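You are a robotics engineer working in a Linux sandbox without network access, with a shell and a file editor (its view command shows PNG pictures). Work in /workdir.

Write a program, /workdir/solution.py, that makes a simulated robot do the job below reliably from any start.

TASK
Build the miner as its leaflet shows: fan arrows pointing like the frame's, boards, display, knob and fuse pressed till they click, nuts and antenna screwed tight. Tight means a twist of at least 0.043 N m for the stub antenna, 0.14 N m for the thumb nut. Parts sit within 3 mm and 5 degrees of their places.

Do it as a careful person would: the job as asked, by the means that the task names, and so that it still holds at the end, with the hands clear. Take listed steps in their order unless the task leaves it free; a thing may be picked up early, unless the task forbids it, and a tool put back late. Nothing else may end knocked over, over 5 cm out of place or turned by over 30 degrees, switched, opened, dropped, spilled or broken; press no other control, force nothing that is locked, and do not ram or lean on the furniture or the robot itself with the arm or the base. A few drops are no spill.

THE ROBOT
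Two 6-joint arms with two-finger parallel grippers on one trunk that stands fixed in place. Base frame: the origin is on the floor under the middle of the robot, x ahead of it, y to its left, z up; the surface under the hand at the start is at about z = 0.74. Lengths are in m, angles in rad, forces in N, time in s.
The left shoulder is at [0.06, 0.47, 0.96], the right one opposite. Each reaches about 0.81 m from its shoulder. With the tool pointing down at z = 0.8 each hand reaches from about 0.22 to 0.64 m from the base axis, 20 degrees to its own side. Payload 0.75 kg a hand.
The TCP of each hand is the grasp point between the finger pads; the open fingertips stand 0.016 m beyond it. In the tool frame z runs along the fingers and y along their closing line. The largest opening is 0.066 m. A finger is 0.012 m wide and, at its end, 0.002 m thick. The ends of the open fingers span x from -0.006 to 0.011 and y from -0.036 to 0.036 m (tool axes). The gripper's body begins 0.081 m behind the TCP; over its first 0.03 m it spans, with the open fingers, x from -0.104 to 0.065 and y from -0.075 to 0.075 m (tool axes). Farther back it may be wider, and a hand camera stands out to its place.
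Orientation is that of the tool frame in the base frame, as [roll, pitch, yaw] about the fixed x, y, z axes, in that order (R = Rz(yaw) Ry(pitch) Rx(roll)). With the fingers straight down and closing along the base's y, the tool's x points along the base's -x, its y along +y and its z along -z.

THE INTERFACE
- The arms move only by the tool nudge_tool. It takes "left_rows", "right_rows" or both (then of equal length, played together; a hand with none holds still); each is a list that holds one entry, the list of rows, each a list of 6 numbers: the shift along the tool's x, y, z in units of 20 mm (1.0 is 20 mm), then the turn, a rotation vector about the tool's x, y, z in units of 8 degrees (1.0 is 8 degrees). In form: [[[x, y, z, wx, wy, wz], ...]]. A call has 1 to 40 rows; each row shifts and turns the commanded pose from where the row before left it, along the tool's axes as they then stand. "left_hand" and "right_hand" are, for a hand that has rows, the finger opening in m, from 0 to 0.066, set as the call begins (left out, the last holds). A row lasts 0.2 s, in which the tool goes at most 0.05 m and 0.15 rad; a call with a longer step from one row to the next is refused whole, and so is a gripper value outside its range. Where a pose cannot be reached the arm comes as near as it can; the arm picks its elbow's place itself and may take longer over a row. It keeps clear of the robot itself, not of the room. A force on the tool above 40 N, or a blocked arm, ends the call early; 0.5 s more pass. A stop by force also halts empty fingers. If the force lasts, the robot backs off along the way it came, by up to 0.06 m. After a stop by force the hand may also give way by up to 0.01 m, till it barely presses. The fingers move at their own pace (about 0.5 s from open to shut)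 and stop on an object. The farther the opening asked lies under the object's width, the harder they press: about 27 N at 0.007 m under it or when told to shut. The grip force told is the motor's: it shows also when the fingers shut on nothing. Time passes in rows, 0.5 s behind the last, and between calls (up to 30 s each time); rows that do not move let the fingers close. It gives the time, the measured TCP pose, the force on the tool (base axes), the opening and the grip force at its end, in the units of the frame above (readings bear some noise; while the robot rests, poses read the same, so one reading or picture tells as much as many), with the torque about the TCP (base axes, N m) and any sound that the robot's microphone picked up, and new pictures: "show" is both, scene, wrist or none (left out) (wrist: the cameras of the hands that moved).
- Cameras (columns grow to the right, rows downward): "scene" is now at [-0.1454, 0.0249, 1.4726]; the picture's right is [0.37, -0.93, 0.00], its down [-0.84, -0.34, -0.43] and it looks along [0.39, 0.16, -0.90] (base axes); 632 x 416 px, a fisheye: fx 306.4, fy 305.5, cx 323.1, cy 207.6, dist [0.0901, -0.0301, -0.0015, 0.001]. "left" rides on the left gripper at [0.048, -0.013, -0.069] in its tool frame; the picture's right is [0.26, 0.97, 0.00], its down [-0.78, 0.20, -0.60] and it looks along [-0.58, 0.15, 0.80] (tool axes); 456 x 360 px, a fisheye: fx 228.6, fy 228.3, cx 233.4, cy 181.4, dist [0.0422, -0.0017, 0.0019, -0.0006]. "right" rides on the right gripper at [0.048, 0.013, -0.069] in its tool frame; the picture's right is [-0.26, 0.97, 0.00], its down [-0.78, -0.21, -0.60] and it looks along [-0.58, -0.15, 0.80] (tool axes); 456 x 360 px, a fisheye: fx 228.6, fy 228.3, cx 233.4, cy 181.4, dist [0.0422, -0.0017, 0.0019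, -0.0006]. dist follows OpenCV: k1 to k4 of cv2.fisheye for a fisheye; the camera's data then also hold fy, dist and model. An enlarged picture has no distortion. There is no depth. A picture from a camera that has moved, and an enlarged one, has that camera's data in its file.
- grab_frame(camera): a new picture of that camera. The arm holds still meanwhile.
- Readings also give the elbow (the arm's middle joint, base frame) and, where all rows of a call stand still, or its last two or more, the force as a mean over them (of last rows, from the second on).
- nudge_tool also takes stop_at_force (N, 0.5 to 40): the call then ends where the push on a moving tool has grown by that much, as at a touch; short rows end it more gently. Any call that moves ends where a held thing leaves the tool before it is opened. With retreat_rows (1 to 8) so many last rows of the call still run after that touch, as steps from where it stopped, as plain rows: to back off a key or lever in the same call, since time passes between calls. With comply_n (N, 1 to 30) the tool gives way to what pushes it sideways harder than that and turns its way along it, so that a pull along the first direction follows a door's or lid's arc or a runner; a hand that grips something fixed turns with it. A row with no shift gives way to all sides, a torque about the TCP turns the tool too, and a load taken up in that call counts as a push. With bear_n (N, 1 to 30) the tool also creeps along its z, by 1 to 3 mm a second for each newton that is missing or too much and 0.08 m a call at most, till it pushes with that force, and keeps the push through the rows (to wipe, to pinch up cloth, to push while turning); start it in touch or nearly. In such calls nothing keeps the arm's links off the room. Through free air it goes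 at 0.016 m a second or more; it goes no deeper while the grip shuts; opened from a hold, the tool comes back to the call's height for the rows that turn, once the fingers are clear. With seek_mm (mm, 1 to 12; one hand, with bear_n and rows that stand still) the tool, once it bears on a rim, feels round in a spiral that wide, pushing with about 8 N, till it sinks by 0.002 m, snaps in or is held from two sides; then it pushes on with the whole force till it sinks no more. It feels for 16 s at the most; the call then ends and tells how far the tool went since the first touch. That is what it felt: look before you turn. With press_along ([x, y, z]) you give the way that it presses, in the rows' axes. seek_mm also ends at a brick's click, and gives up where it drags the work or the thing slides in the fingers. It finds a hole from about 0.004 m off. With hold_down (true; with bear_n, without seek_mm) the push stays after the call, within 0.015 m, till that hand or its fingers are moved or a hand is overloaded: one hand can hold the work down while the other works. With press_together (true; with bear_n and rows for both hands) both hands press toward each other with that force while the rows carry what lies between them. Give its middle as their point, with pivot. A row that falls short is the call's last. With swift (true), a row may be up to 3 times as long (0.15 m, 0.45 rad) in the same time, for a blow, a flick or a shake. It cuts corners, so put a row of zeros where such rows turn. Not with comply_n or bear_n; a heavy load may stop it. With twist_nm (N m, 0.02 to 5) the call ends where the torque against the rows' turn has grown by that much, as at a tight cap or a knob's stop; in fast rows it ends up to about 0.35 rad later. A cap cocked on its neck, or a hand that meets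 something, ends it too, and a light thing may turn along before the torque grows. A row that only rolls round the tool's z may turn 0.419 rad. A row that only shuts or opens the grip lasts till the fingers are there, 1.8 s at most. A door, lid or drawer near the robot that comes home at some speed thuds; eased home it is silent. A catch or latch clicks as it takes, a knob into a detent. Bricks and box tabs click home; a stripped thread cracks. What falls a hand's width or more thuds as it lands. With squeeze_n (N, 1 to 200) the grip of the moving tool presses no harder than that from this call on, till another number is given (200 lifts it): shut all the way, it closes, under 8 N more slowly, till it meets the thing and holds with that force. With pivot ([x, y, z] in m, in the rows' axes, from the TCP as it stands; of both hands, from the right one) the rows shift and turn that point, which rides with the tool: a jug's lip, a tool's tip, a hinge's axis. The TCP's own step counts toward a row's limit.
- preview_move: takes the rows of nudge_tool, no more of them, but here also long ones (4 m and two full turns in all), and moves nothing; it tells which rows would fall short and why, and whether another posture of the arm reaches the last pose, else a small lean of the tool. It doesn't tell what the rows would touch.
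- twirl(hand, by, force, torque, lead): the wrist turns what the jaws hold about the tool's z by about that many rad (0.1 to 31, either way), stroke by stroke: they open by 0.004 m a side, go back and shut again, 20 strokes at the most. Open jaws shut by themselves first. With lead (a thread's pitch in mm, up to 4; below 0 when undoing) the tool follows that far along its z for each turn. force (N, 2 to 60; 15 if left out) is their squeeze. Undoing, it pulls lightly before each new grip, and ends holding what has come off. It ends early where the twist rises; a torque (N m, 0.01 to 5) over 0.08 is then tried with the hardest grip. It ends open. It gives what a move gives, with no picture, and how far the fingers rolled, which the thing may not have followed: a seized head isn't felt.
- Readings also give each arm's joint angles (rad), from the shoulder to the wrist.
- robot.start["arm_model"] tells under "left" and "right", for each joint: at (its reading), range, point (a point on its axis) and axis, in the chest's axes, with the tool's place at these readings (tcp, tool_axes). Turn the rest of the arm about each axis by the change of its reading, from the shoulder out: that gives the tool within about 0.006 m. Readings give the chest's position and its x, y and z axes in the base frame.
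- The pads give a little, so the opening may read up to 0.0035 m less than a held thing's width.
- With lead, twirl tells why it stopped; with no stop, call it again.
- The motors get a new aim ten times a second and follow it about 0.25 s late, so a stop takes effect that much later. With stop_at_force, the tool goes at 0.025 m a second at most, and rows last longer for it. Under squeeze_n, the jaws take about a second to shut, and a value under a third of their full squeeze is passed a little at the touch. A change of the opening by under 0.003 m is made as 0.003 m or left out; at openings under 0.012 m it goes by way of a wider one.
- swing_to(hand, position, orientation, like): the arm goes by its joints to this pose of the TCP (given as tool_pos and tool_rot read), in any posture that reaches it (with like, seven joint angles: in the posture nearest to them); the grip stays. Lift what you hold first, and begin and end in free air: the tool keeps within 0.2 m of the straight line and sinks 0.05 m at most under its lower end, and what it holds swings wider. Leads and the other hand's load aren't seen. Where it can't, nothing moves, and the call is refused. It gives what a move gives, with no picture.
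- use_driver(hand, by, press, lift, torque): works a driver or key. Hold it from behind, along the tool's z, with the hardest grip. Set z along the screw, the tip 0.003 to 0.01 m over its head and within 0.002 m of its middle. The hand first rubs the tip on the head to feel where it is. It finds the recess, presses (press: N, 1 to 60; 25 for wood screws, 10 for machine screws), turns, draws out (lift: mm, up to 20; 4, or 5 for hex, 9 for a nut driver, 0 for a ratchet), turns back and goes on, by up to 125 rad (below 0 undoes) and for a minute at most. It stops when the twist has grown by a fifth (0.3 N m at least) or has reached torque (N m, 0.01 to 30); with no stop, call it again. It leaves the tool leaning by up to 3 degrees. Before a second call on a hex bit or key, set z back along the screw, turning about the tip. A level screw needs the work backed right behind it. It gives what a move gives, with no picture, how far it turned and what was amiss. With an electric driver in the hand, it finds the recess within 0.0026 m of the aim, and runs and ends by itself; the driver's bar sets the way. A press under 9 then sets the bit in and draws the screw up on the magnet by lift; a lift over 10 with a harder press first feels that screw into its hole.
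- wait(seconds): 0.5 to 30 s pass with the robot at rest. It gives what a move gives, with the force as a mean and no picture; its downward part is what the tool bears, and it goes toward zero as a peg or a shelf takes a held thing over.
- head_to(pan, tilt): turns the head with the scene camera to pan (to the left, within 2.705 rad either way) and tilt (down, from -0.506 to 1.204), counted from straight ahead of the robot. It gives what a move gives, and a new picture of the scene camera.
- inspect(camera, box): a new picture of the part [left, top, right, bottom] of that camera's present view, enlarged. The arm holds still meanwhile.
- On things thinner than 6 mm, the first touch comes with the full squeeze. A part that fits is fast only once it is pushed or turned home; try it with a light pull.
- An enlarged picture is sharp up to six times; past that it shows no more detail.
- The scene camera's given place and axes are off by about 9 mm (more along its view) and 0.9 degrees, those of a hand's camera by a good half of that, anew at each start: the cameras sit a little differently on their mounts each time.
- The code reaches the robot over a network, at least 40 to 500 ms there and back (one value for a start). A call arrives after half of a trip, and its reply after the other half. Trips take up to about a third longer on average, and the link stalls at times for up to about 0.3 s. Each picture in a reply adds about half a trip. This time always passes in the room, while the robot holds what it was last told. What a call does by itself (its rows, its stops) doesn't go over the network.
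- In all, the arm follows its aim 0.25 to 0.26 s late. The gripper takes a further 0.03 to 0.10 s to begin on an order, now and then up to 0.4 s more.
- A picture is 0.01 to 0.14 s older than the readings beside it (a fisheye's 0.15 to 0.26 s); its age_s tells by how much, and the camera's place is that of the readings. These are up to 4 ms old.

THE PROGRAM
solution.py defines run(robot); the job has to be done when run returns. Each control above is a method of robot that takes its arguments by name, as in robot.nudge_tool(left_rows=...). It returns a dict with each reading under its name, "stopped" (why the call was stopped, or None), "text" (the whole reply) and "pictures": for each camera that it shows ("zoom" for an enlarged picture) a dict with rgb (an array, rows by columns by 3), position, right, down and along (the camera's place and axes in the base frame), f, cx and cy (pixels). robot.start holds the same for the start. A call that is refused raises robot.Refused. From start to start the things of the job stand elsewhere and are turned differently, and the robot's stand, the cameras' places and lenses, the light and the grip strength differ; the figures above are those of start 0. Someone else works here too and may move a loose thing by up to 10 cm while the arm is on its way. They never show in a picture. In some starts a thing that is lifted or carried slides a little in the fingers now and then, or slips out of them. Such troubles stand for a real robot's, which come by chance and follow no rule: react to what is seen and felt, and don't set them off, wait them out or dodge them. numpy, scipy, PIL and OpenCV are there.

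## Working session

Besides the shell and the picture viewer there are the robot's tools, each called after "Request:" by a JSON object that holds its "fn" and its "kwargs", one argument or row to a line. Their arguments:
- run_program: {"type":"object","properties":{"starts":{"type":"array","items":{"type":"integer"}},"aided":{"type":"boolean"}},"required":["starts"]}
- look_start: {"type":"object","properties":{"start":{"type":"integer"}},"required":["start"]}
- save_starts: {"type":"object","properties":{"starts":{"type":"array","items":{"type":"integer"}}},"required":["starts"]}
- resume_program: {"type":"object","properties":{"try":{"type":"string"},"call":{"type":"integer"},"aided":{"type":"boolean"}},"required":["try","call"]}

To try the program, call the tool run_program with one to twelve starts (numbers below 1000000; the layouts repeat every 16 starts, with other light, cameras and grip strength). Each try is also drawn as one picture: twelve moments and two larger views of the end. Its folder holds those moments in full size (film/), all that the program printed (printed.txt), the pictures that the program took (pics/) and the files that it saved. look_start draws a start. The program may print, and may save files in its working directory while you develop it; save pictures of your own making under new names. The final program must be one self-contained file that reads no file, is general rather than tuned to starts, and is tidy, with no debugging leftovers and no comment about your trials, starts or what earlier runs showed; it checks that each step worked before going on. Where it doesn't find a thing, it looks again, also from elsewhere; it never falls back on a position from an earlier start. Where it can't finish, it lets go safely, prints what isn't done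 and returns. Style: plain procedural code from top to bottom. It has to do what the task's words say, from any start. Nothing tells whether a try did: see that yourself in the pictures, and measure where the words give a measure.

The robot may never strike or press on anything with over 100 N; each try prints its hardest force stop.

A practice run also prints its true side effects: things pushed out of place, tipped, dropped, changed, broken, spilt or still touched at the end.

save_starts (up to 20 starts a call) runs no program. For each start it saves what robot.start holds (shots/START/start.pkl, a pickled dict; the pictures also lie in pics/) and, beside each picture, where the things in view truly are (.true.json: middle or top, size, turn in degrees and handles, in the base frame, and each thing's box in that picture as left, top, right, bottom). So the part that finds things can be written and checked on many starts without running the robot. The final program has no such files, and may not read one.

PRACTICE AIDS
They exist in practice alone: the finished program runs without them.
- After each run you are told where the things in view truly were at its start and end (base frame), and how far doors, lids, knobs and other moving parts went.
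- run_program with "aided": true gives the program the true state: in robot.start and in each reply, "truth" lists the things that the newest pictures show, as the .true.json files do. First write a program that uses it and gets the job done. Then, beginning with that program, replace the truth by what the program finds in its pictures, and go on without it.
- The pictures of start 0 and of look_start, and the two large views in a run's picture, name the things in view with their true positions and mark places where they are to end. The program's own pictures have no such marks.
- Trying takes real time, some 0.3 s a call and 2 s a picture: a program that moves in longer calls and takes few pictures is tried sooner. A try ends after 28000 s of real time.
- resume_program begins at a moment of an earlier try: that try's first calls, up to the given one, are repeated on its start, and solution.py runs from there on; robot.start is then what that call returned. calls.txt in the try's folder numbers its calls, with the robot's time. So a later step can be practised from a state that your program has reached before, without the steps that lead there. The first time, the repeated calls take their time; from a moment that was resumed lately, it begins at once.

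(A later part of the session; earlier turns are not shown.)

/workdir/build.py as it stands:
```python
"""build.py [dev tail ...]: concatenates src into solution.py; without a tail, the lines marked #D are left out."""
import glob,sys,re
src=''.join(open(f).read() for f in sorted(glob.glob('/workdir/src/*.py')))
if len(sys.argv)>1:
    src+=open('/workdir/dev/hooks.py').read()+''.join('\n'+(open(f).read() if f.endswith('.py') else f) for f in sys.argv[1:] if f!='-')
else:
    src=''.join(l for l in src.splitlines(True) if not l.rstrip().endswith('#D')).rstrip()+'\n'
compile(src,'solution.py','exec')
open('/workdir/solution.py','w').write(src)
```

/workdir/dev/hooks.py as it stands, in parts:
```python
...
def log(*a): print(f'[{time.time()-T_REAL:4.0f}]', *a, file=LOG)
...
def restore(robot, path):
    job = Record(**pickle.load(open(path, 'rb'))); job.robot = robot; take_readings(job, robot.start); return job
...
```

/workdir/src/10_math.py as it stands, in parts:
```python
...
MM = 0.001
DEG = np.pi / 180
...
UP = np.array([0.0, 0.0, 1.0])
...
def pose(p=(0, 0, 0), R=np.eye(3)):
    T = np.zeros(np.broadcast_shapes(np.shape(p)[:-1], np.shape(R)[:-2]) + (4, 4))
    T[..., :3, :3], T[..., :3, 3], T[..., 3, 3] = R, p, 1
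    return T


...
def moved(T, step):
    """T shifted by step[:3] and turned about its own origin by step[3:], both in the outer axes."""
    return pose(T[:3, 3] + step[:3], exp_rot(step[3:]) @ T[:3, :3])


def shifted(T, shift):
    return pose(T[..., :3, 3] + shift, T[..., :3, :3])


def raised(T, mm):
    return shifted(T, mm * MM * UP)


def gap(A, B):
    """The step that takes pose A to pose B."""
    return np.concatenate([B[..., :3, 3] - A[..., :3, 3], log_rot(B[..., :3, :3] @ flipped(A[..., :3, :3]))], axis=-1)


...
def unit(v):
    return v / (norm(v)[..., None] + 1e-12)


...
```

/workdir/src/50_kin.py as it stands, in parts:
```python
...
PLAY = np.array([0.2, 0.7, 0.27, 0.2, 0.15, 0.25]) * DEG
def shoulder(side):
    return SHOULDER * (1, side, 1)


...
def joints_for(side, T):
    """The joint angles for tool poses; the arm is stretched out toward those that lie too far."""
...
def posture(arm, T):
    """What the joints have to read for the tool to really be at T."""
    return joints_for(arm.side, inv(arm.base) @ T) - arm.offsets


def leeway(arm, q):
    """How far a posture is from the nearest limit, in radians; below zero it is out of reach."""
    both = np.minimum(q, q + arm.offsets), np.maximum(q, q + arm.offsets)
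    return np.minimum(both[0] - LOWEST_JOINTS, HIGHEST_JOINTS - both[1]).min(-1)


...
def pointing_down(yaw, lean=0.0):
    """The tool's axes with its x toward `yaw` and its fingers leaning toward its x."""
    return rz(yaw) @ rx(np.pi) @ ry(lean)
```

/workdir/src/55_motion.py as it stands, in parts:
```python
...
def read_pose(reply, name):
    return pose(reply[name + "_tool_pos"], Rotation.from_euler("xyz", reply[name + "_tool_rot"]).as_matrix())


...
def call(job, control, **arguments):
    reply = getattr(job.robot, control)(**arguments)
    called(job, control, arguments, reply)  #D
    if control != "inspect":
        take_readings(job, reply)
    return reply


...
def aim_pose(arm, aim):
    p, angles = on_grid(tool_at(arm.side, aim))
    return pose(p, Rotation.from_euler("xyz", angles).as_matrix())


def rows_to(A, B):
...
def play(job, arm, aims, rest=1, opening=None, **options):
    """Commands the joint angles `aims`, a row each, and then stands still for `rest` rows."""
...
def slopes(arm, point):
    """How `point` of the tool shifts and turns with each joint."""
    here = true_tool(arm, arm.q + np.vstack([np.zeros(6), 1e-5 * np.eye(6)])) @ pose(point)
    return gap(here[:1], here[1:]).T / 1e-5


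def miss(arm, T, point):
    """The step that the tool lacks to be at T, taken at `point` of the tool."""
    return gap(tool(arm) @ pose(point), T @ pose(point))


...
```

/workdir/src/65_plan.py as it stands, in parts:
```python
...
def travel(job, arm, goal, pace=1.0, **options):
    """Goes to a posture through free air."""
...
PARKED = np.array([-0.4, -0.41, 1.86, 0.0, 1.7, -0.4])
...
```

```bash
cd /workdir && for r in 012 013 014 015 016 017; do echo == $r; ls runs/${r}_start0 | tr '\n' ' '; sed -n '/^def run/,$p' runs/${r}_start0/solution.py | head -24 | cut -c1-220; done
```

```text
== 012
calls.txt film film.png fr.pkl pics printed.txt solution.py def run(robot):
    out=[]
    L,R=Arm(robot,'left'),Arm(robot,'right')
    swing(R,T_of([0.27,-0.56,1.10],down(np.pi)))
    for A,Ps in ((L,([0.33,0.0,0.9],[0.35,0.35,0.88])),(R,([0.33,-0.02,0.9],))):
      for P in Ps:
        T=T_of(P,down(np.pi+SG[A.h]*-0.5)); swing(A,T); q0=ik(A.h,T)
        def step(d,tag):
            r=A.go(fk(A.h,q0+np.radians(d))); out.append((A.h,P,tag,np.ones(6)*d,np.degrees(ik(A.h,pose(r,A.h))-q0),r[A.h+'_contact_force'],r['clock']))
        for d in list(np.arange(0,2.6,0.25))+list(np.arange(2.25,-2.6,-0.25))+list(np.arange(-2.25,0.6,0.25)): step(d,'stair')
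        for k in range(3): robot.wait(seconds=3); step(0.5,'wait')
        for d in (3,-3,2,-2,6,0,-6,0,1.5,-1.5,1.5): step(d,'jump')
      swing(A,T_of([0.27,0.56*SG[A.h],1.10],down(np.pi)))
    pickle.dump(out,open('fr.pkl','wb'))
== 013
calls.txt film film.png fr.pkl log.txt pics printed.txt solution.py def run(robot):
    out=[]
    L,R=Arm(robot,'left'),Arm(robot,'right')
    swing(R,T_of([0.27,-0.56,1.10],down(np.pi)))
    A=L; P=[0.33,0.02,0.9]
    T=T_of(P,down(np.pi+SG[A.h]*-0.5)); swing(A,T); q0=ik(A.h,T)
    def step(d,tag):
        r=A.go(fk(A.h,q0+np.radians(d))); out.append((A.h,P,tag,np.ones(6)*d,np.degrees(ik(A.h,pose(r,A.h))-q0),r[A.h+'_contact_force'],r['clock']))
    step(-3,'j'); step(-0.5,'j')
    for d in list(np.arange(-0.4,1.5,0.05))+list(np.arange(1.5,-0.5,-0.1)): step(d,'fine')
    step(-3,'j'); step(-0.5,'j')
    for d in list(np.arange(-0.4,1.5,0.1)): step(d,'fine')
    for k in range(8): step(-3,'j'); step(0,'j')
    pickle.dump(out,open('fr.pkl','wb'))
    for o in out: print(o[2][:1],'%5.2f'%o[3][0],' '.join('%5.2f'%x for x in o[4]-o[3]),file=open('log.txt','a'))
== 014
calls.txt film film.png log.txt pics printed.txt solution.py def run(robot):
    out=[]
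    L,R=Arm(robot,'left'),Arm(robot,'right')
    swing(R,T_of([0.27,-0.56,1.10],down(np.pi)))
    A=L; P=np.array([0.33,0.02,0.93]); log=open('log.txt','w')
    u=np.array([0.27,-0.45,0]); u/=np.linalg.norm(u); B=np.array([u,np.cross([0,0,1],u),[0,0,1]])
    def step(T,tag,n=1,still=1,**k):
        rows=rows_between(A.C,T,nmin=n)+[[0.]*6]*still
        r=robot.nudge_tool(left_rows=[rows],**k); A.C=T; e=err(T,pose(r,'left'))
        print(tag,' '.join('%5.1f'%x for x in B@e[:3]),' '.join('%5.2f'%x for x in B@e[3:]),file=log)
    for tag,dz,k in (('a',0.0005,{}),('b',0.002,{}),('c',0.002,dict(n=8)),('d',0.002,dict(still=8)),('e',0.002,dict(stop_at_force=10.)),('f',0.002,dict(still=0))):
        T=T_of(P+[0,0,0.02],down(np.pi-0.5)); swing(A,T); A.go(T_of(P,T[:3,:3]))
        for i in range(1,17): step(T_of(P-[0,0,dz*i],T[:3,:3]),tag,**k)
    log.close()
== 015
calls.txt film film.png log.txt pics printed.txt solution.py def run(robot):
    L,R=Arm(robot,'left'),Arm(robot,'right'); rng=np.random.default_rng(0)
    swing(R,T_of([0.27,-0.56,1.10],down(np.pi)))
    A=L; P=np.array([0.33,0.02,0.93]); log=open('log.txt','w')
    u=np.array([0.27,-0.45,0]); u/=np.linalg.norm(u); B=np.array([u,np.cross([0,0,1],u),[0,0,1]])
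    T0=T_of(P,down(np.pi-0.5)); swing(A,T0); q0=ik('left',T0); W=np.radians([0.25,0.8,0.35,0.3,0.3,0.4])
    def path(qs):
        rows=[]
        for q in qs: T=fk('left',q); rows+=rows_between(A.C,T); A.C=T
        return robot.nudge_tool(left_rows=[rows])
    alt=lambda a:[x*(-1)**i for i,x in enumerate(a)]
    schemes={'none':[0,0],'dec12':alt(np.linspace(2.5,0,12)),'dec24':alt(np.linspace(2.5,0,24)),'tiny12':alt([0.1]*11+[0]),'tiny30':alt([0.1]*29+[0]),'mid16':alt([1]*15+[0]),'slow24':list(np.repeat(alt(np.linspace(2,0,12
    for name,d in schemes.items():
        E=[]
        for i in range(12):
            q=q0+np.radians(rng.normal(0,0.5,6)); qa=q+np.radians(rng.choice([-1.5,1.5],6))
            r=path([qa,qa]+[qa+(q-qa)*t for t in (.25,.5,.75,1)]+[q+W*x for x in d]); T=fk('left',q)
            e=err(T@T_of([0,0,.05],np.eye(3)),pose(r,'left')@T_of([0,0,.05],np.eye(3))); E.append(np.r_[B@e[:3],B@e[3:]])
        print(name,np.mean(E,0).round(2),np.std(E,0).round(2))
== 016
calls.txt film film.png log.txt pics printed.txt solution.py def run(robot):
    L,R=Arm(robot,'left'),Arm(robot,'right'); rng=np.random.default_rng(0); log=open('log.txt','w')
    tip=T_of([0,0,.06],np.eye(3))
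    swing(R,T_of([0.27,-0.56,1.10],down(np.pi)))
    PLAY=np.radians([0.2,0.75,0.25,0.2,0.15,0.25]); NOISE=np.radians([0.06,0.08,0.1,0.14,0.2,0.14])
    SUB=np.array(list(itertools.product((0,1),repeat=6)),bool)
    for A,P in ((L,[0.33,0.02,0.93]),(R,[0.33,-0.1,0.9])):
      h=A.h; T0=T_of(P,down(np.pi-0.5*SG[h])); swing(A,T0); q0=ik(h,T0); cmd=q0.copy(); q=ik(h,pose(A.r,h)); bias=cmd-q
      def move(dq,speed):
        nonlocal cmd,q,bias
        s=np.sign(dq); a=q+bias+s*PLAY; b=a+dq
        n=int(np.clip(np.ceil(np.abs(dq).max()/speed),1,30)); rows=[]
        for x in [a]+[a+(b-a)*(i+1)/n for i in range(n)]:
            T=fk(h,x); rows+=rows_between(A.C,T); A.C=T
        r=robot.nudge_tool(**{h+'_rows':[rows]}); q1=ik(h,pose(r,h)); cmd=b
        bias=bias+np.where(s!=0,0.5*(b-q1-s*PLAY-bias),0); q=q1
      for speed in (0.002,0.005,0.012):
        N=[];D=[]
        for i in range(8):
            qt=q0+np.radians(rng.normal(0,1.0,6)); G=fk(h,qt)@tip; J=jac(h,qt,tip); Wt=np.array([1/.3,1/.3,1/1.0]+[1000/5.]*3)*np.array([1000]*3+[1]*3); 
            move(qt-q,0.01)
            for it in range(10):
                e=err(fk(h,q)@tip,G); print(h,speed,i,it,e,file=log)
                ev=np.r_[e[:3]/1000,np.radians(e[3:])]*Wt
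== 017
calls.txt film film.png log.txt pics printed.txt solution.py def run(robot):
    L,R=Arm(robot,'left'),Arm(robot,'right'); log=open('log.txt','w')
    swing(R,T_of([0.27,-0.56,1.10],down(np.pi)))
    A=L; P=[0.33,0.02,0.9]
    T=T_of(P,down(np.pi+SG[A.h]*-0.5)); q0=ik(A.h,T)
    for j in (4,2,0,3,1):
        swing(A,T)
        for d in [-3,-0.5]+list(np.arange(-0.4,0.95,0.1))+list(np.arange(0.8,-0.35-(j==1),-0.1-0.1*(j==1))):
            q=q0.copy(); q[j]+=np.radians(d); r=A.go(fk('left',q))
            a=np.degrees(joints(r,'left')-q0); b=np.degrees(ik('left',pose(r,'left'))-q0)
            print(j,'%5.2f'%d,'|',' '.join('%5.2f'%x for x in a[:5]),'|','%5.2f'%b[j],file=log)
    log.close()
```

```bash
cd /workdir && cat > dev/t_steer.py <<'E'
def run(robot):
    job=restore(robot,'/workdir/runs/020_start0/cp_cal.pkl'); arm=job.arms[0]; arm.play=np.array([-PLAY,PLAY])
    np.set_printoptions(floatmode='fixed',sign=' ')
    T=pose((.33,.08,.93),pointing_down(2.3,0)); travel(job,arm,posture(arm,T),pace=1.5)
    a0=arm.aim.copy(); q0=arm.q.copy()
    for j,ds in ((5,np.arange(0,1.7,.1)),(4,np.arange(0,1.7,.1)),(1,np.arange(0,2.5,.15))):
        a=arm.aim.copy()
        for d in ds:
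            r=play(job,arm,[a+np.eye(6)[j]*d*DEG],rest=2)
            tau=slopes(arm,(0,0,0)).T@np.r_[r['left_mean force'],r['left_torque']]
            log(j,f'{d:.2f}',(arm.q-q0)/DEG,tau,np.array(r['left_tool_rot'])*100)
    A=aim_pose(arm,arm.aim)
    log(robot.preview_move(left_rows=[[[0,0,0.1,0,0,0]]])['text'][:600])
E
python3 build.py dev/t_steer.py
```

```text
(no output)
```

Request:
{"fn": "resume_program", "kwargs": {
  "try": "020_start0",
  "call": 54
}}

```text
start 0: the program ran to its end; ended at 238 s after 53 calls; force stops 0; side effects: none; picture: runs/023_start0/film.png
truly, at the start (base frame, m): miner frame middle [0.415, 0.1, 0.786], turned -90.0 degrees; case fan middle [0.554, 0.406, 0.77], turned -65.0 degrees; case fan middle [0.279, 0.442, 0.77], turned -6.0 degrees; fan guard middle [0.402, 0.287, 0.78], turned -96.0 degrees; fan guard middle [0.43, 0.285, 0.78], turned -96.0 degrees; copper bus bar middle [0.508, -0.003, 0.744], turned 111.0 degrees; copper bus bar middle [0.516, 0.052, 0.744], turned -116.0 degrees; side panel middle [0.457, 0.282, 0.784], turned -96.0 degrees; side panel middle [0.485, 0.279, 0.784], turned -96.0 degrees; top deck middle [0.47, -0.131, 0.766], turned -95.0 degrees; hash board middle [0.213, 0.251, 0.78], turned -103.0 degrees; hash board middle [0.248, 0.243, 0.78], turned -103.0 degrees; hash board middle [0.283, 0.235, 0.78], turned -103.0 degrees; thumb nut middle [0.458, -0.375, 0.746], turned -81.0 degrees; thumb nut middle [0.565, -0.134, 0.746], turned 134.0 degrees; control board middle [0.36, -0.132, 0.748], turned 22.0 degrees
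truly, at the end (base frame, m): miner frame middle [0.415, 0.1, 0.786], turned -90.0 degrees; case fan middle [0.554, 0.406, 0.77], turned -65.0 degrees; case fan middle [0.279, 0.442, 0.77], turned -6.0 degrees; fan guard middle [0.402, 0.287, 0.78], turned -96.0 degrees; fan guard middle [0.43, 0.285, 0.78], turned -96.0 degrees; copper bus bar middle [0.508, -0.003, 0.744], turned 111.0 degrees; copper bus bar middle [0.516, 0.052, 0.744], turned -116.0 degrees; side panel middle [0.457, 0.282, 0.784], turned -96.0 degrees; side panel middle [0.485, 0.279, 0.784], turned -96.0 degrees; top deck middle [0.47, -0.131, 0.766], turned -95.0 degrees; hash board middle [0.213, 0.251, 0.78], turned -103.0 degrees; hash board middle [0.248, 0.243, 0.78], turned -103.0 degrees; hash board middle [0.283, 0.235, 0.78], turned -103.0 degrees; control board middle [0.36, -0.132, 0.748], turned 22.0 degrees; speed knob middle [0.334, 0.067, 0.747], turned 121.0 degrees; fuse middle [0.254, -0.146, 0.743], turned 98.0 degrees
```

```bash
cd /workdir && cat $(ls -d runs/* | tail -1)/log.txt | cut -c7-105
```

```text
 5 0.00 [ 0.00  0.03 -0.09 -0.00  0.06  0.01] [-0.11  0.28  1.08 -0.06  0.73 -0.02] [-309.50   -3.3
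 5 0.10 [ 0.02  0.01 -0.07 -0.01 -0.05  0.02] [-0.11  0.32  0.99 -0.08  0.65 -0.03] [-309.50   -3.1
 5 0.20 [ 0.06  0.09 -0.20 -0.01 -0.00  0.06] [ 0.09  0.09  0.87 -0.03  0.68 -0.06] [-309.50   -3.1
 5 0.30 [ 0.08  0.03 -0.14 -0.02 -0.13  0.08] [ 0.07  0.26  0.89 -0.01  0.57 -0.02] [-309.50   -2.9
 5 0.40 [ 0.08  0.08 -0.21 -0.02 -0.10  0.08] [-0.00  0.19  0.79 -0.04  0.52 -0.01] [-309.50   -2.9
 5 0.50 [ 0.08  0.10 -0.26 -0.02 -0.07  0.08] [-0.01  0.16  0.64 -0.06  0.42 -0.05] [-309.50   -2.9
 5 0.60 [ 0.07  0.22 -0.41  0.08  0.29  0.24] [-0.02  0.25  0.98 -0.04  0.61 -0.04] [-309.40   -3.5
 5 0.70 [ 0.08  0.25 -0.49  0.07  0.33  0.25] [ 0.04  0.25  0.99 -0.00  0.63 -0.04] [-309.40   -3.5
 5 0.80 [ 0.09  0.29 -0.54  0.08  0.35  0.27] [ 0.17  0.26  0.89  0.06  0.55 -0.02] [-309.40   -3.5
 5 0.90 [ 0.07  0.23 -0.46  0.12  0.21  0.23] [ 0.03  0.21  0.93 -0.03  0.59 -0.02] [-309.30   -3.3
 5 1.00 [ 0.08  0.24 -0.53 -0.04  0.26  0.67] [-0.08  0.14  0.62 -0.02  0.43 -0.01] [-309.60   -3.3
 5 1.10 [ 0.08  0.26 -0.56 -0.04  0.27  0.68] [ 0.10  0.20  0.56  0.03  0.33 -0.04] [-309.60   -3.3
 5 1.20 [ 0.12  0.30 -0.61  0.09  0.24  1.09] [-0.06  0.06  0.76 -0.01  0.59 -0.03] [-309.40   -3.3
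 5 1.30 [ 0.13  0.27 -0.56  0.07  0.11  1.10] [ 0.05 -0.10  0.38  0.01  0.39 -0.04] [-309.40   -3.1
 5 1.40 [ 0.13  0.30 -0.60  0.07  0.13  1.09] [-0.11  0.09  0.52 -0.07  0.39 -0.03] [-309.40   -3.1
 5 1.50 [ 0.14  0.32 -0.61  0.07  0.12  1.10] [-0.06 -0.12  0.22  0.01  0.19 -0.01] [-309.40   -3.1
 5 1.60 [ 0.14  0.32 -0.61  0.07  0.12  1.10] [-0.21 -0.01  0.21 -0.12  0.15 -0.04] [-309.40   -3.1
 4 0.00 [ 0.13  0.33 -0.63  0.07  0.13  1.09] [-0.08 -0.21  0.09 -0.06  0.13 -0.03] [-309.40   -3.1
 4 0.10 [ 0.13  0.34 -0.66  0.07  0.14  1.10] [ 0.25  0.00  0.27  0.10  0.20 -0.04] [-309.40   -3.1
 4 0.20 [ 0.12  0.38 -0.73  0.16  0.39  1.20] [ 0.13  0.09  0.56 -0.01  0.37 -0.06] [-309.30   -3.5
 4 0.30 [ 0.11  0.40 -0.73  0.16  0.38  1.24] [-0.06 -0.08  0.03 -0.06  0.07 -0.03] [-309.30   -3.5
 4 0.40 [ 0.10  0.38 -0.71  0.16  0.37  1.23] [-0.20 -0.07 -0.06 -0.12 -0.01 -0.05] [-309.30   -3.5
 4 0.50 [ 0.10  0.38 -0.70  0.16  0.35  1.23] [-0.12 -0.23 -0.39 -0.11 -0.17 -0.04] [-309.30   -3.5
 4 0.60 [ 0.11  0.38 -0.66  0.16  0.31  1.24] [ 0.01 -0.35 -0.50 -0.06 -0.19 -0.06] [-309.30   -3.5
 4 0.70 [ 0.11  0.42 -0.68  0.16  0.29  1.24] [-0.12 -0.19 -0.74 -0.04 -0.46 -0.03] [-309.30   -3.5
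 4 0.80 [ 0.06  0.40 -0.55  0.18  0.69  1.54] [ 0.21  0.04  0.19  0.13  0.12 -0.02] [-309.40   -4.4
 4 0.90 [ 0.10  0.39 -0.54  0.07  0.70  1.61] [-0.08 -0.15 -0.26  0.04 -0.13 -0.00] [-309.60   -4.4
 4 1.00 [ 0.11  0.39 -0.51  0.07  0.68  1.62] [ 0.00 -0.21 -0.27 -0.01 -0.08  0.00] [-309.60   -4.4
 4 1.10 [ 0.11  0.36 -0.46  0.13  0.64  1.60] [-0.01 -0.22 -0.48  0.00 -0.32  0.03] [-309.50   -4.4
 4 1.20 [ 0.07  0.37 -0.44  0.19  0.67  1.55] [-0.10 -0.21 -0.45 -0.08 -0.25 -0.01] [-309.40   -4.5
 4 1.30 [ 0.06  0.33 -0.36  0.19  0.63  1.54] [ 0.11 -0.44 -0.95 -0.00 -0.53  0.00] [-309.40   -4.5
 4 1.40 [ 0.07  0.38 -0.41  0.15  0.75  1.62] [ 0.03 -0.07 -0.48  0.02 -0.36  0.02] [-309.50   -4.7
 4 1.50 [ 0.09  0.38 -0.41  0.07  1.51  1.64] [ 0.07  0.13  0.34  0.04  0.19 -0.02] [-309.80   -6.0
 4 1.60 [ 0.08  0.39 -0.43  0.07  1.52  1.63] [ 0.05 -0.12  0.18  0.04  0.12 -0.00] [-309.80   -6.0
 1 0.00 [ 0.09  0.27 -0.25  0.05  1.28  1.63] [-0.07  0.00  0.23 -0.01  0.16 -0.01] [-309.80   -5.7
 1 0.15 [ 0.10  0.29 -0.27  0.05  1.29  1.64] [-0.20 -0.19 -0.26 -0.03 -0.11  0.02] [-309.80   -5.7
 1 0.30 [ 0.06  0.29 -0.17  0.13  0.89  1.56] [-0.09 -0.34 -0.66 -0.03 -0.35  0.03] [-309.60   -5.2
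 1 0.45 [ 0.07  0.29 -0.14  0.05  1.15  1.60] [-0.24 -0.22  0.06 -0.11  0.13  0.02] [-309.80   -5.7
 1 0.60 [ 0.07  0.30 -0.11  0.05  1.12  1.60] [-0.07 -0.33 -0.08  0.01  0.12 -0.01] [-309.80   -5.7
 1 0.75 [ 0.09  0.54 -0.26 -0.04  1.27  1.65] [-0.07  0.02  0.24 -0.03  0.19 -0.02] [-310.00   -6.1
 1 0.90 [ 0.09  0.55 -0.24 -0.04  1.24  1.64] [ 0.12 -0.22 -0.01  0.08  0.13 -0.03] [-310.00   -6.1
 1 1.05 [ 0.06  0.97 -0.24  0.15  1.32  1.57] [ 0.04 -0.24  0.18  0.02  0.23  0.02] [-309.80   -7.0
 1 1.20 [ 0.05  0.99 -0.25  0.15  1.31  1.56] [ 0.04 -0.08  0.14 -0.02  0.14  0.04] [-309.80   -7.0
 1 1.35 [ 0.05  1.00 -0.22  0.15  1.26  1.56] [-0.05 -0.31  0.05 -0.06  0.22  0.01] [-309.80   -7.0
 1 1.50 [ 0.07  1.27 -0.22  0.07  1.30  1.59] [-0.05 -0.17  0.29 -0.06  0.32 -0.07] [-310.00   -7.5
 1 1.65 [ 0.06  1.29 -0.22  0.07  1.28  1.58] [-0.21 -0.14  0.10 -0.03  0.16  0.03] [-310.00   -7.5
 1 1.80 [ 0.05  1.50 -0.14  0.03  1.11  1.57] [-0.02 -0.25 -0.01 -0.02  0.09 -0.03] [-310.10   -7.7
 1 1.95 [ 0.05  1.52 -0.11  0.03  1.06  1.57] [-0.02 -0.25 -0.12 -0.01  0.04 -0.03] [-310.10   -7.7
 1 2.10 [ 0.06  1.84 -0.11  0.17  1.30  1.62] [-0.02 -0.10  0.11  0.03  0.12  0.05] [-310.00   -8.7
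 1 2.25 [ 0.06  1.99 -0.18  0.17  1.22  1.61] [ 0.12 -0.31  0.03  0.00  0.21  0.00] [-310.00   -8.7
 1 2.40 [ 0.04  2.18 -0.18  0.16  1.37  1.59] [-0.06  0.13  0.53  0.00  0.35  0.03] [-310.10   -9.3
 every row is in reach
```

```bash
cd /workdir && awk '{printf "%s %s:%s  ", ($1!=p?"\n"$1"|":""), $2, $NF; p=$1}' runs/017_start0/log.txt | tr -s ' '; echo; grep '^f' runs/013_start0/log.txt | head -40 | awk '{printf "%s: %.2f %.2f %.2f %.2f %.2f %.2f\n",$2,$3+$2,$4+$2,$5+$2,$6+$2,$7+$2,$8+$2}'
```

```text
4| -3.00:-2.63 -0.50:-0.85 -0.40:-0.60 -0.30:-0.64 -0.20:-0.42 -0.10:-0.40 -0.00:-0.16 0.10:0.10 0.20:0.08 0.30:0.61 0.40:0.50 0.50:0.51 0.60:0.45 0.70:0.90 0.80:0.90 0.90:0.89 0.80:0.88 0.70:1.06 0.60:1.07 0.50:1.10 0.40:0.10 0.30:0.10 0.20:0.13 0.10:0.13 0.00:0.15 -0.10:0.22 -0.20:-0.39 -0.30:-0.26 
2| -3.00:-1.44 -0.50:0.19 -0.40:0.17 -0.30:0.19 -0.20:0.29 -0.10:0.30 -0.00:0.41 0.10:0.49 0.20:0.44 0.30:0.36 0.40:0.42 0.50:0.57 0.60:1.21 0.70:1.21 0.80:1.20 0.90:1.21 0.80:1.01 0.70:0.98 0.60:0.90 0.50:0.94 0.40:0.97 0.30:0.90 0.20:0.85 0.10:0.32 0.00:0.19 -0.10:0.35 -0.20:0.25 -0.30:0.20 
0| -3.00:-3.00 -0.50:-0.68 -0.40:-0.68 -0.30:-0.66 -0.20:-0.62 -0.10:-0.36 -0.00:-0.26 0.10:-0.16 0.20:0.02 0.30:0.02 0.40:0.06 0.50:0.12 0.60:0.22 0.70:0.58 0.80:0.59 0.90:0.67 0.80:0.68 0.70:0.69 0.60:0.69 0.50:0.68 0.40:0.68 0.30:0.57 0.20:0.30 0.10:0.30 0.00:0.30 -0.10:0.24 -0.20:0.17 -0.30:-0.09 
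3| -3.00:-2.80 -0.50:-0.53 -0.40:-0.52 -0.30:-0.48 -0.20:-0.36 -0.10:-0.37 -0.00:-0.37 0.10:-0.37 0.20:-0.18 0.30:0.09 0.40:0.12 0.50:0.34 0.60:0.34 0.70:0.56 0.80:0.58 0.90:0.64 0.80:0.74 0.70:0.74 0.60:0.74 0.50:0.59 0.40:0.55 0.30:0.65 0.20:0.65 0.10:0.59 0.00:-0.12 -0.10:-0.12 -0.20:-0.12 -0.30:-0.12 
1| -3.00:-0.72 -0.50:-0.16 -0.40:0.06 -0.30:0.09 -0.20:0.13 -0.10:0.26 -0.00:0.53 0.10:0.55 0.20:0.51 0.30:0.57 0.40:0.85 0.50:0.85 0.60:0.95 0.70:1.03 0.80:1.52 0.90:1.62 0.80:1.64 0.60:1.66 0.40:1.53 0.20:1.59 0.00:1.59 -0.20:1.55 -0.40:1.56 -0.60:1.57 -0.80:1.17 -1.00:1.07 -1.20:0.81 
-0.40: -0.36 0.20 -0.21 -0.37 -0.45 -0.72
-0.35: -0.35 0.35 -0.14 -0.40 -0.25 -0.64
-0.30: -0.38 0.35 -0.08 -0.32 -0.29 -0.57
-0.25: -0.38 0.36 -0.06 -0.32 -0.32 -0.57
-0.20: -0.34 0.48 0.09 -0.35 -0.17 -0.53
-0.15: -0.34 0.49 0.11 -0.35 -0.20 -0.53
-0.10: -0.27 0.43 0.43 -0.35 -0.46 -0.46
-0.05: -0.20 0.58 0.29 -0.39 -0.32 -0.39
-0.00: -0.14 0.63 0.40 -0.31 0.21 0.06
0.05: -0.11 0.56 0.55 -0.34 -0.25 0.09
0.10: -0.10 0.67 0.47 -0.28 -0.18 0.10
0.15: -0.06 0.77 0.57 0.24 0.25 0.14
0.20: -0.08 0.80 0.56 0.31 0.13 0.10
0.25: -0.10 0.81 0.61 0.31 0.06 0.08
0.30: 0.00 0.73 0.99 0.28 -0.29 0.07
0.35: 0.06 0.85 0.87 0.36 0.40 0.11
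0.40: 0.16 0.77 1.05 0.37 0.10 0.27
0.45: 0.24 0.84 1.14 0.38 -0.07 0.34
0.50: 0.27 1.04 1.06 0.31 0.38 0.32
0.55: 0.28 1.07 1.05 0.31 0.36 0.33
0.60: 0.37 0.93 1.33 0.35 0.06 0.30
0.65: 0.46 1.18 1.40 0.34 0.49 0.43
0.70: 0.45 1.25 1.32 0.37 0.55 0.42
0.75: 0.50 1.31 1.41 0.56 0.49 0.43
0.80: 0.51 1.31 1.45 0.56 0.45 0.43
0.85: 0.61 1.37 1.52 0.48 0.64 0.43
0.90: 0.63 1.45 1.53 0.50 0.79 0.44
0.95: 0.75 1.47 1.55 0.61 0.69 0.59
1.00: 0.76 1.52 1.51 0.74 0.75 0.81
1.05: 0.87 1.61 1.49 0.80 1.12 0.78
1.10: 0.89 1.64 1.45 0.80 1.13 0.80
1.15: 0.93 1.62 1.53 0.90 1.01 0.82
1.20: 1.07 1.63 1.79 0.91 0.74 0.84
1.25: 1.16 1.67 1.90 0.87 1.08 0.86
1.30: 1.25 1.72 1.79 0.95 1.23 1.11
1.35: 1.27 1.69 1.90 0.93 0.97 1.31
1.40: 1.25 1.89 1.81 1.03 1.34 1.32
1.45: 1.36 1.82 1.93 1.03 1.29 1.31
1.50: 1.43 2.00 2.10 1.41 1.53 1.39
1.40: 1.43 2.10 1.93 1.22 1.51 1.38
```

```bash
cd /workdir && cat > dev/t_steer.py <<'E'
def run(robot):
    job=restore(robot,'/workdir/runs/020_start0/cp_cal.pkl'); arm=job.arms[0]; arm.play=np.array([-PLAY,PLAY])
    T=pose((.40,.47,.93),pointing_down(np.pi,0)); travel(job,arm,posture(arm,T),pace=1.5)
    C=pose((.40,.47,.93),Rotation.from_euler('xyz',[3.14,0,2.5]).as_matrix())
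    for name,ax,piv in (('yaw',UP,0),('pitch',np.array([0,1.,0]),-0.2)):
        if name=='pitch': C=pose((.40,.47,.93),Rotation.from_euler('xyz',[3.14,0,3.14]).as_matrix())
        call(job,'swing_to',hand='left',position=C[:3,3].tolist(),orientation=Rotation.from_matrix(C[:3,:3]).as_euler('xyz').tolist(),like=np.insert(joints_for(1,C),2,0).tolist())
        A=C; out=[]
        for d in list(np.arange(0,3,.1))+list(np.arange(3,-.01,-.1)):
            B=moved(C@pose((0,0,piv)),np.r_[0,0,0,ax*d*DEG])@pose((0,0,-piv))
            r=call(job,'nudge_tool',left_rows=[[x.tolist() for x in rows_to(A,B)]]); A=B
            out.append(f'{d:.1f}:{(gap(C,read_pose(r,"left"))[3:]@ax)/DEG:.2f}')
        log(name,' '.join(out))
E
python3 build.py dev/t_steer.py
```

```text
(no output)
```

Request:
{"fn": "resume_program", "kwargs": {
  "try": "020_start0",
  "call": 54
}}

```text
start 0: the program ran to its end; ended at 290 s after 125 calls; force stops 0; side effects: none; picture: runs/024_start0/film.png
truly, at the start (base frame, m): miner frame middle [0.415, 0.1, 0.786], turned -90.0 degrees; case fan middle [0.554, 0.406, 0.77], turned -65.0 degrees; case fan middle [0.279, 0.442, 0.77], turned -6.0 degrees; fan guard middle [0.402, 0.287, 0.78], turned -96.0 degrees; fan guard middle [0.43, 0.285, 0.78], turned -96.0 degrees; copper bus bar middle [0.508, -0.003, 0.744], turned 111.0 degrees; copper bus bar middle [0.516, 0.052, 0.744], turned -116.0 degrees; side panel middle [0.457, 0.282, 0.784], turned -96.0 degrees; side panel middle [0.485, 0.279, 0.784], turned -96.0 degrees; top deck middle [0.47, -0.131, 0.766], turned -95.0 degrees; hash board middle [0.213, 0.251, 0.78], turned -103.0 degrees; hash board middle [0.248, 0.243, 0.78], turned -103.0 degrees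; hash board middle [0.283, 0.235, 0.78], turned -103.0 degrees; thumb nut middle [0.458, -0.375, 0.746], turned -81.0 degrees; thumb nut middle [0.565, -0.134, 0.746], turned 134.0 degrees; control board middle [0.36, -0.132, 0.748], turned 22.0 degrees
truly, at the end (base frame, m): miner frame middle [0.415, 0.1, 0.786], turned -90.0 degrees; case fan middle [0.554, 0.406, 0.77], turned -65.0 degrees; case fan middle [0.279, 0.442, 0.77], turned -6.0 degrees; fan guard middle [0.402, 0.287, 0.78], turned -96.0 degrees; fan guard middle [0.43, 0.285, 0.78], turned -96.0 degrees; copper bus bar middle [0.508, -0.003, 0.744], turned 111.0 degrees; copper bus bar middle [0.516, 0.052, 0.744], turned -116.0 degrees; side panel middle [0.457, 0.282, 0.784], turned -96.0 degrees; side panel middle [0.485, 0.279, 0.784], turned -96.0 degrees; top deck middle [0.47, -0.131, 0.766], turned -95.0 degrees; hash board middle [0.213, 0.251, 0.78], turned -103.0 degrees; hash board middle [0.248, 0.243, 0.78], turned -103.0 degrees; hash board middle [0.283, 0.235, 0.78], turned -103.0 degrees; control board middle [0.36, -0.132, 0.748], turned 22.0 degrees; speed knob middle [0.334, 0.067, 0.747], turned 121.0 degrees; fuse middle [0.254, -0.146, 0.743], turned 98.0 degrees
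```

```bash
cd /workdir && cat $(ls -d runs/* | tail -1)/log.txt
```

```text
[  14] yaw 0.0:0.69 0.1:0.69 0.2:0.69 0.3:0.69 0.4:0.69 0.5:0.63 0.6:0.63 0.7:0.63 0.8:0.63 0.9:0.69 1.0:0.98 1.1:0.98 1.2:0.98 1.3:0.98 1.4:0.98 1.5:1.26 1.6:1.26 1.7:1.26 1.8:1.55 1.9:1.67 2.0:1.67 2.1:1.95 2.2:1.95 2.3:1.95 2.4:2.35 2.5:2.35 2.6:2.35 2.7:2.35 2.8:2.52 2.9:2.52 3.0:2.52 2.9:2.52 2.8:2.52 2.7:2.52 2.6:2.52 2.5:2.58 2.4:2.58 2.3:2.58 2.2:2.58 2.1:2.35 2.0:2.35 1.9:2.35 1.8:2.35 1.7:2.18 1.6:2.18 1.5:2.07 1.4:2.07 1.3:1.84 1.2:1.66 1.1:1.66 1.0:1.49 0.9:1.26 0.8:1.26 0.7:1.09 0.6:1.09 0.5:0.86 0.4:0.86 0.3:0.86 0.2:0.86 0.1:0.86 -0.0:0.35
[  27] pitch 0.0:0.92 0.1:0.92 0.2:0.92 0.3:1.49 0.4:1.49 0.5:1.49 0.6:1.49 0.7:1.49 0.8:1.49 0.9:2.12 1.0:2.12 1.1:2.12 1.2:2.12 1.3:2.12 1.4:2.12 1.5:2.69 1.6:2.69 1.7:2.69 1.8:2.69 1.9:2.69 2.0:3.09 2.1:3.09 2.2:3.09 2.3:3.09 2.4:3.09 2.5:3.61 2.6:3.61 2.7:3.61 2.8:3.61 2.9:3.61 3.0:3.90 2.9:3.95 2.8:3.95 2.7:3.61 2.6:3.61 2.5:3.61 2.4:3.61 2.3:3.21 2.2:3.21 2.1:3.21 2.0:3.21 1.9:3.21 1.8:2.98 1.7:2.81 1.6:2.81 1.5:2.81 1.4:2.29 1.3:2.29 1.2:2.29 1.1:2.29 1.0:2.29 0.9:2.01 0.8:2.01 0.7:2.01 0.6:2.01 0.5:1.78 0.4:1.78 0.3:1.78 0.2:1.60 0.1:1.49 -0.0:1.26
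```

```bash
cd /workdir && grep '^4' runs/017_start0/log.txt | cut -c3- | paste - - ; grep '^2' runs/017_start0/log.txt | cut -c3- | paste - -
```

```text
-3.00 |  0.15  0.81  0.69  0.00 -2.56 | -2.63	-0.50 |  0.15  0.81  0.69  0.00 -0.84 | -0.85
-0.40 |  0.15  0.81  0.69  0.11 -0.67 | -0.60	-0.30 |  0.04  0.81  0.69  0.11 -0.55 | -0.64
-0.20 |  0.04  0.81  0.69  0.17 -0.38 | -0.42	-0.10 |  0.04  0.81  0.69  0.17 -0.27 | -0.40
-0.00 |  0.04  0.81  0.69  0.17 -0.27 | -0.16	 0.10 |  0.04  0.81  0.69 -0.11  0.02 |  0.10
 0.20 |  0.04  0.81  0.69 -0.11  0.02 |  0.08	 0.30 |  0.04  0.81  0.57  0.00  0.53 |  0.61
 0.40 |  0.04  0.81  0.57  0.00  0.53 |  0.50	 0.50 |  0.04  0.87  0.57  0.00  0.53 |  0.51
 0.60 |  0.04  0.87  0.57  0.00  0.42 |  0.45	 0.70 |  0.04  0.87  0.57  0.11  0.82 |  0.90
 0.80 |  0.04  0.87  0.57  0.11  0.82 |  0.90	 0.90 |  0.04  0.87  0.57  0.11  0.82 |  0.89
 0.80 |  0.04  0.87  0.57  0.11  0.82 |  0.88	 0.70 |  0.04  0.87  0.57  0.11  0.94 |  1.06
 0.60 |  0.04  0.87  0.57  0.11  0.94 |  1.07	 0.50 |  0.04  0.87  0.46  0.11  0.94 |  1.10
 0.40 |  0.04  0.87  0.57  0.11  0.13 |  0.10	 0.30 |  0.04  0.87  0.57  0.11  0.13 |  0.10
 0.20 |  0.04  0.87  0.57  0.11  0.13 |  0.13	 0.10 |  0.04  0.87  0.57  0.11  0.13 |  0.13
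 0.00 |  0.04  0.87  0.57  0.11  0.13 |  0.15	-0.10 |  0.04  0.98  0.46  0.11  0.36 |  0.22
-0.20 |  0.04  0.98  0.46  0.00 -0.27 | -0.39	-0.30 |  0.04  0.98  0.46  0.00 -0.27 | -0.26
-3.00 |  0.04  0.98 -1.55 -0.11 -0.15 | -1.44	-0.50 |  0.04  0.98  0.05  0.00 -0.27 |  0.19
-0.40 |  0.04  0.98  0.05  0.00 -0.27 |  0.17	-0.30 | -0.02  0.98  0.17  0.00 -0.27 |  0.19
-0.20 | -0.02  0.98  0.17  0.11  0.02 |  0.29	-0.10 | -0.02  0.98  0.28  0.11  0.02 |  0.30
-0.00 | -0.02  0.98  0.40  0.11 -0.15 |  0.41	 0.10 | -0.02  0.98  0.46  0.11 -0.15 |  0.49
 0.20 | -0.02  0.98  0.46  0.17 -0.04 |  0.44	 0.30 | -0.02  0.98  0.46  0.17 -0.04 |  0.36
 0.40 | -0.02  0.98  0.46  0.17 -0.04 |  0.42	 0.50 | -0.02  0.98  0.69  0.17 -0.15 |  0.57
 0.60 | -0.02  0.98  1.14  0.00 -0.15 |  1.21	 0.70 | -0.02  0.98  1.14 -0.11 -0.15 |  1.21
 0.80 | -0.02  0.98  1.14  0.00  0.13 |  1.20	 0.90 | -0.02  0.98  1.09  0.00  0.13 |  1.21
 0.80 | -0.02  0.98  1.09  0.00  0.36 |  1.01	 0.70 | -0.02  0.98  1.09  0.11  0.42 |  0.98
 0.60 | -0.02  0.98  0.97  0.11  0.53 |  0.90	 0.50 | -0.02  0.98  0.86  0.00  0.02 |  0.94
 0.40 |  0.04  0.98  0.86  0.00  0.13 |  0.97	 0.30 |  0.04  1.10  0.86  0.00  0.13 |  0.90
 0.20 |  0.04  1.10  0.86  0.00  0.36 |  0.85	 0.10 |  0.04  1.10  0.40  0.00  0.65 |  0.32
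 0.00 |  0.04  1.10  0.28  0.17  0.25 |  0.19	-0.10 |  0.04  1.10  0.28  0.11  0.36 |  0.35
-0.20 |  0.04  1.10  0.28  0.11  0.42 |  0.25	-0.30 |  0.04  1.10  0.28  0.00 -0.15 |  0.20
```

```bash
cd /workdir && cat > dev/t_steer.py <<'E'
def run(robot):
    job=restore(robot,'/workdir/runs/020_start0/cp_cal.pkl'); rng=np.random.default_rng(1); out=[]
    np.set_printoptions(precision=1,floatmode='fixed',sign=' ')
    for arm in job.arms:
        arm.play=np.zeros((2,6))
        for k in range(8):
            while True:
                T=pose((rng.uniform(.27,.42),arm.side*rng.uniform(-.02,.12),rng.uniform(.88,.91)),pointing_down(rng.uniform(-1,1)+2*arm.side,0))
                if leeway(arm,posture(arm,T))>0.05 and leeway(arm,posture(arm,raised(T,30)))>0: break
            travel(job,arm,posture(arm,raised(T,30)),pace=1.5,free=False)
            A=A0=aim_pose(arm,arm.aim); P=np.array([0,0,0.05]); u=unit((T[:3,3]-shoulder(arm.side))*(1,1,0)); B_=np.array([u,np.cross(UP,u),UP]); E=[]
            def go(B,n):
                rows=[r.tolist() for i in range(n) for r in rows_to(moved(A,gap(A,B)*i/n),moved(A,gap(A,B)*(i+1)/n))]
                call(job,'nudge_tool',**{arm.name+'_rows':[rows]}); return B
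            A=go(raised(A,-14),4)
            for i,(dz,g) in enumerate([(2,1)]*5+[(2,0)]*2 if k%2 else [(0,1)]*5+[(2,0)]*2):
                e=miss(arm,T,P)[:3]*(1,1,0); E.append(B_@e/MM); A=go(shifted(A,g*e-dz*MM*UP),2)
            E.append(B_@miss(arm,T,P)[:3]/MM); E=np.array(E)
            log(arm.name[0],k%2,arm.q[2].round(1),E[:,0],E[:,1])
            A=go(A0,4)
        travel(job,arm,PARKED)
E
python3 build.py dev/t_steer.py
```

```text
(no output)
```

Request:
{"fn": "resume_program", "kwargs": {
  "try": "020_start0",
  "call": 54
}}

```text
start 0: the program ran to its end; ended at 416 s after 162 calls; force stops 0; side effects: none; picture: runs/025_start0/film.png
truly, at the start (base frame, m): miner frame middle [0.415, 0.1, 0.786], turned -90.0 degrees; case fan middle [0.554, 0.406, 0.77], turned -65.0 degrees; case fan middle [0.279, 0.442, 0.77], turned -6.0 degrees; fan guard middle [0.402, 0.287, 0.78], turned -96.0 degrees; fan guard middle [0.43, 0.285, 0.78], turned -96.0 degrees; copper bus bar middle [0.508, -0.003, 0.744], turned 111.0 degrees; copper bus bar middle [0.516, 0.052, 0.744], turned -116.0 degrees; side panel middle [0.457, 0.282, 0.784], turned -96.0 degrees; side panel middle [0.485, 0.279, 0.784], turned -96.0 degrees; top deck middle [0.47, -0.131, 0.766], turned -95.0 degrees; hash board middle [0.213, 0.251, 0.78], turned -103.0 degrees; hash board middle [0.248, 0.243, 0.78], turned -103.0 degrees; hash board middle [0.283, 0.235, 0.78], turned -103.0 degrees; thumb nut middle [0.458, -0.375, 0.746], turned -81.0 degrees; thumb nut middle [0.565, -0.134, 0.746], turned 134.0 degrees; control board middle [0.36, -0.132, 0.748], turned 22.0 degrees
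truly, at the end (base frame, m): miner frame middle [0.415, 0.1, 0.786], turned -90.0 degrees; case fan middle [0.554, 0.406, 0.77], turned -65.0 degrees; case fan middle [0.279, 0.442, 0.77], turned -6.0 degrees; fan guard middle [0.402, 0.287, 0.78], turned -96.0 degrees; fan guard middle [0.43, 0.285, 0.78], turned -96.0 degrees; copper bus bar middle [0.508, -0.003, 0.744], turned 111.0 degrees; copper bus bar middle [0.516, 0.052, 0.744], turned -116.0 degrees; side panel middle [0.457, 0.282, 0.784], turned -96.0 degrees; side panel middle [0.485, 0.279, 0.784], turned -96.0 degrees; top deck middle [0.47, -0.131, 0.766], turned -95.0 degrees; hash board middle [0.213, 0.251, 0.78], turned -103.0 degrees; hash board middle [0.248, 0.243, 0.78], turned -103.0 degrees; hash board middle [0.283, 0.235, 0.78], turned -103.0 degrees; control board middle [0.36, -0.132, 0.748], turned 22.0 degrees; speed knob middle [0.334, 0.067, 0.747], turned 121.0 degrees; fuse middle [0.254, -0.146, 0.743], turned 98.0 degrees
```

```bash
cd /workdir && cat $(ls -d runs/* | tail -1)/log.txt
```

```text
[   4] l 0 1.5 [-3.6  0.6  0.8  0.8  0.9  1.4  1.1 -0.8] [-0.1 -0.3 -0.1 -0.1 -0.0  0.2  0.2  0.3]
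[   7] l 1 1.3 [-3.5  1.0  0.9 -0.4 -1.5  0.0  0.9  0.4] [-0.6 -0.5 -0.5  0.5  0.7  0.5  0.6  0.6]
[  10] l 0 0.7 [-2.8  1.2  1.8  0.4  0.3 -0.8 -2.0 -3.3] [ 3.1 -0.3 -0.4 -0.5 -0.5 -0.5 -0.6 -0.5]
[  13] l 1 1.5 [-3.5  0.3  0.5  0.4 -0.0 -1.1 -1.3 -1.3] [ 2.6 -0.4 -0.7 -0.7 -1.0 -0.7 -0.5 -0.4]
[  16] l 0 1.4 [-3.3  1.0  1.1  1.7 -0.1 -0.3 -1.5 -2.4] [-0.9 -0.6 -0.4 -0.2  0.2  0.3  0.3  1.3]
[  20] l 1 0.9 [-3.0  1.2  0.7 -0.3 -1.4  0.2  0.3 -0.4] [ 2.7  0.9 -0.4 -0.6 -0.5 -0.6 -0.5 -0.9]
[  23] l 0 1.1 [-2.2  1.7  3.1 -0.8 -1.0 -1.0 -2.3 -3.3] [ 2.8  1.6 -0.4 -0.2 -0.3 -0.3 -0.7 -0.7]
[  26] l 1 1.7 [-3.6  0.5 -0.4 -0.1  0.2  0.4  0.5 -0.3] [-1.6  0.3  0.3  0.5  0.8  0.8  0.9  0.8]
[  30] r 0 1.3 [-3.4  1.4  2.1  1.2 -0.5 -0.7 -1.9 -2.5] [ 2.4 -0.9 -0.8 -0.7 -0.8 -0.8 -0.8 -0.8]
[  33] r 1 1.5 [-2.6  0.2  0.0 -0.5  0.2  0.3  0.0 -0.9] [ 0.9  0.5  0.8  0.6 -0.0 -0.1 -1.1 -1.4]
[  36] r 0 1.4 [-3.9  1.5  2.0  2.1  0.4 -1.2 -1.5 -3.1] [-0.8 -1.0 -0.3 -0.3 -0.3  0.3  0.3  0.4]
[  39] r 1 1.0 [-4.6  2.7  3.1 -0.9 -2.8 -1.0 -0.8 -1.6] [ 2.7  0.0 -0.9 -0.9 -1.0 -1.0 -1.0 -1.0]
[  42] r 0 1.6 [-3.8  0.6  0.7  0.7  0.7  0.6  0.3 -1.3] [ 1.6  1.3 -1.3 -1.3 -1.3 -1.3 -1.0 -0.8]
[  45] r 1 1.6 [-5.7  2.0  2.1  1.9  1.2 -1.1 -2.5 -3.8] [-1.2 -1.1  0.4  0.9  0.7  0.7  0.9  0.7]
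[  48] r 0 1.2 [-5.7  1.5  1.9  2.7 -1.1 -1.5 -2.8 -4.2] [-2.1 -0.7  0.2  0.4  0.4  0.6  0.6  0.5]
[  50] r 1 0.9 [-4.8  2.4  1.8 -0.5 -2.9 -0.1 -0.2 -0.2] [ 2.7  0.9 -0.1 -0.1 -0.5 -0.4 -0.7 -0.4]
```

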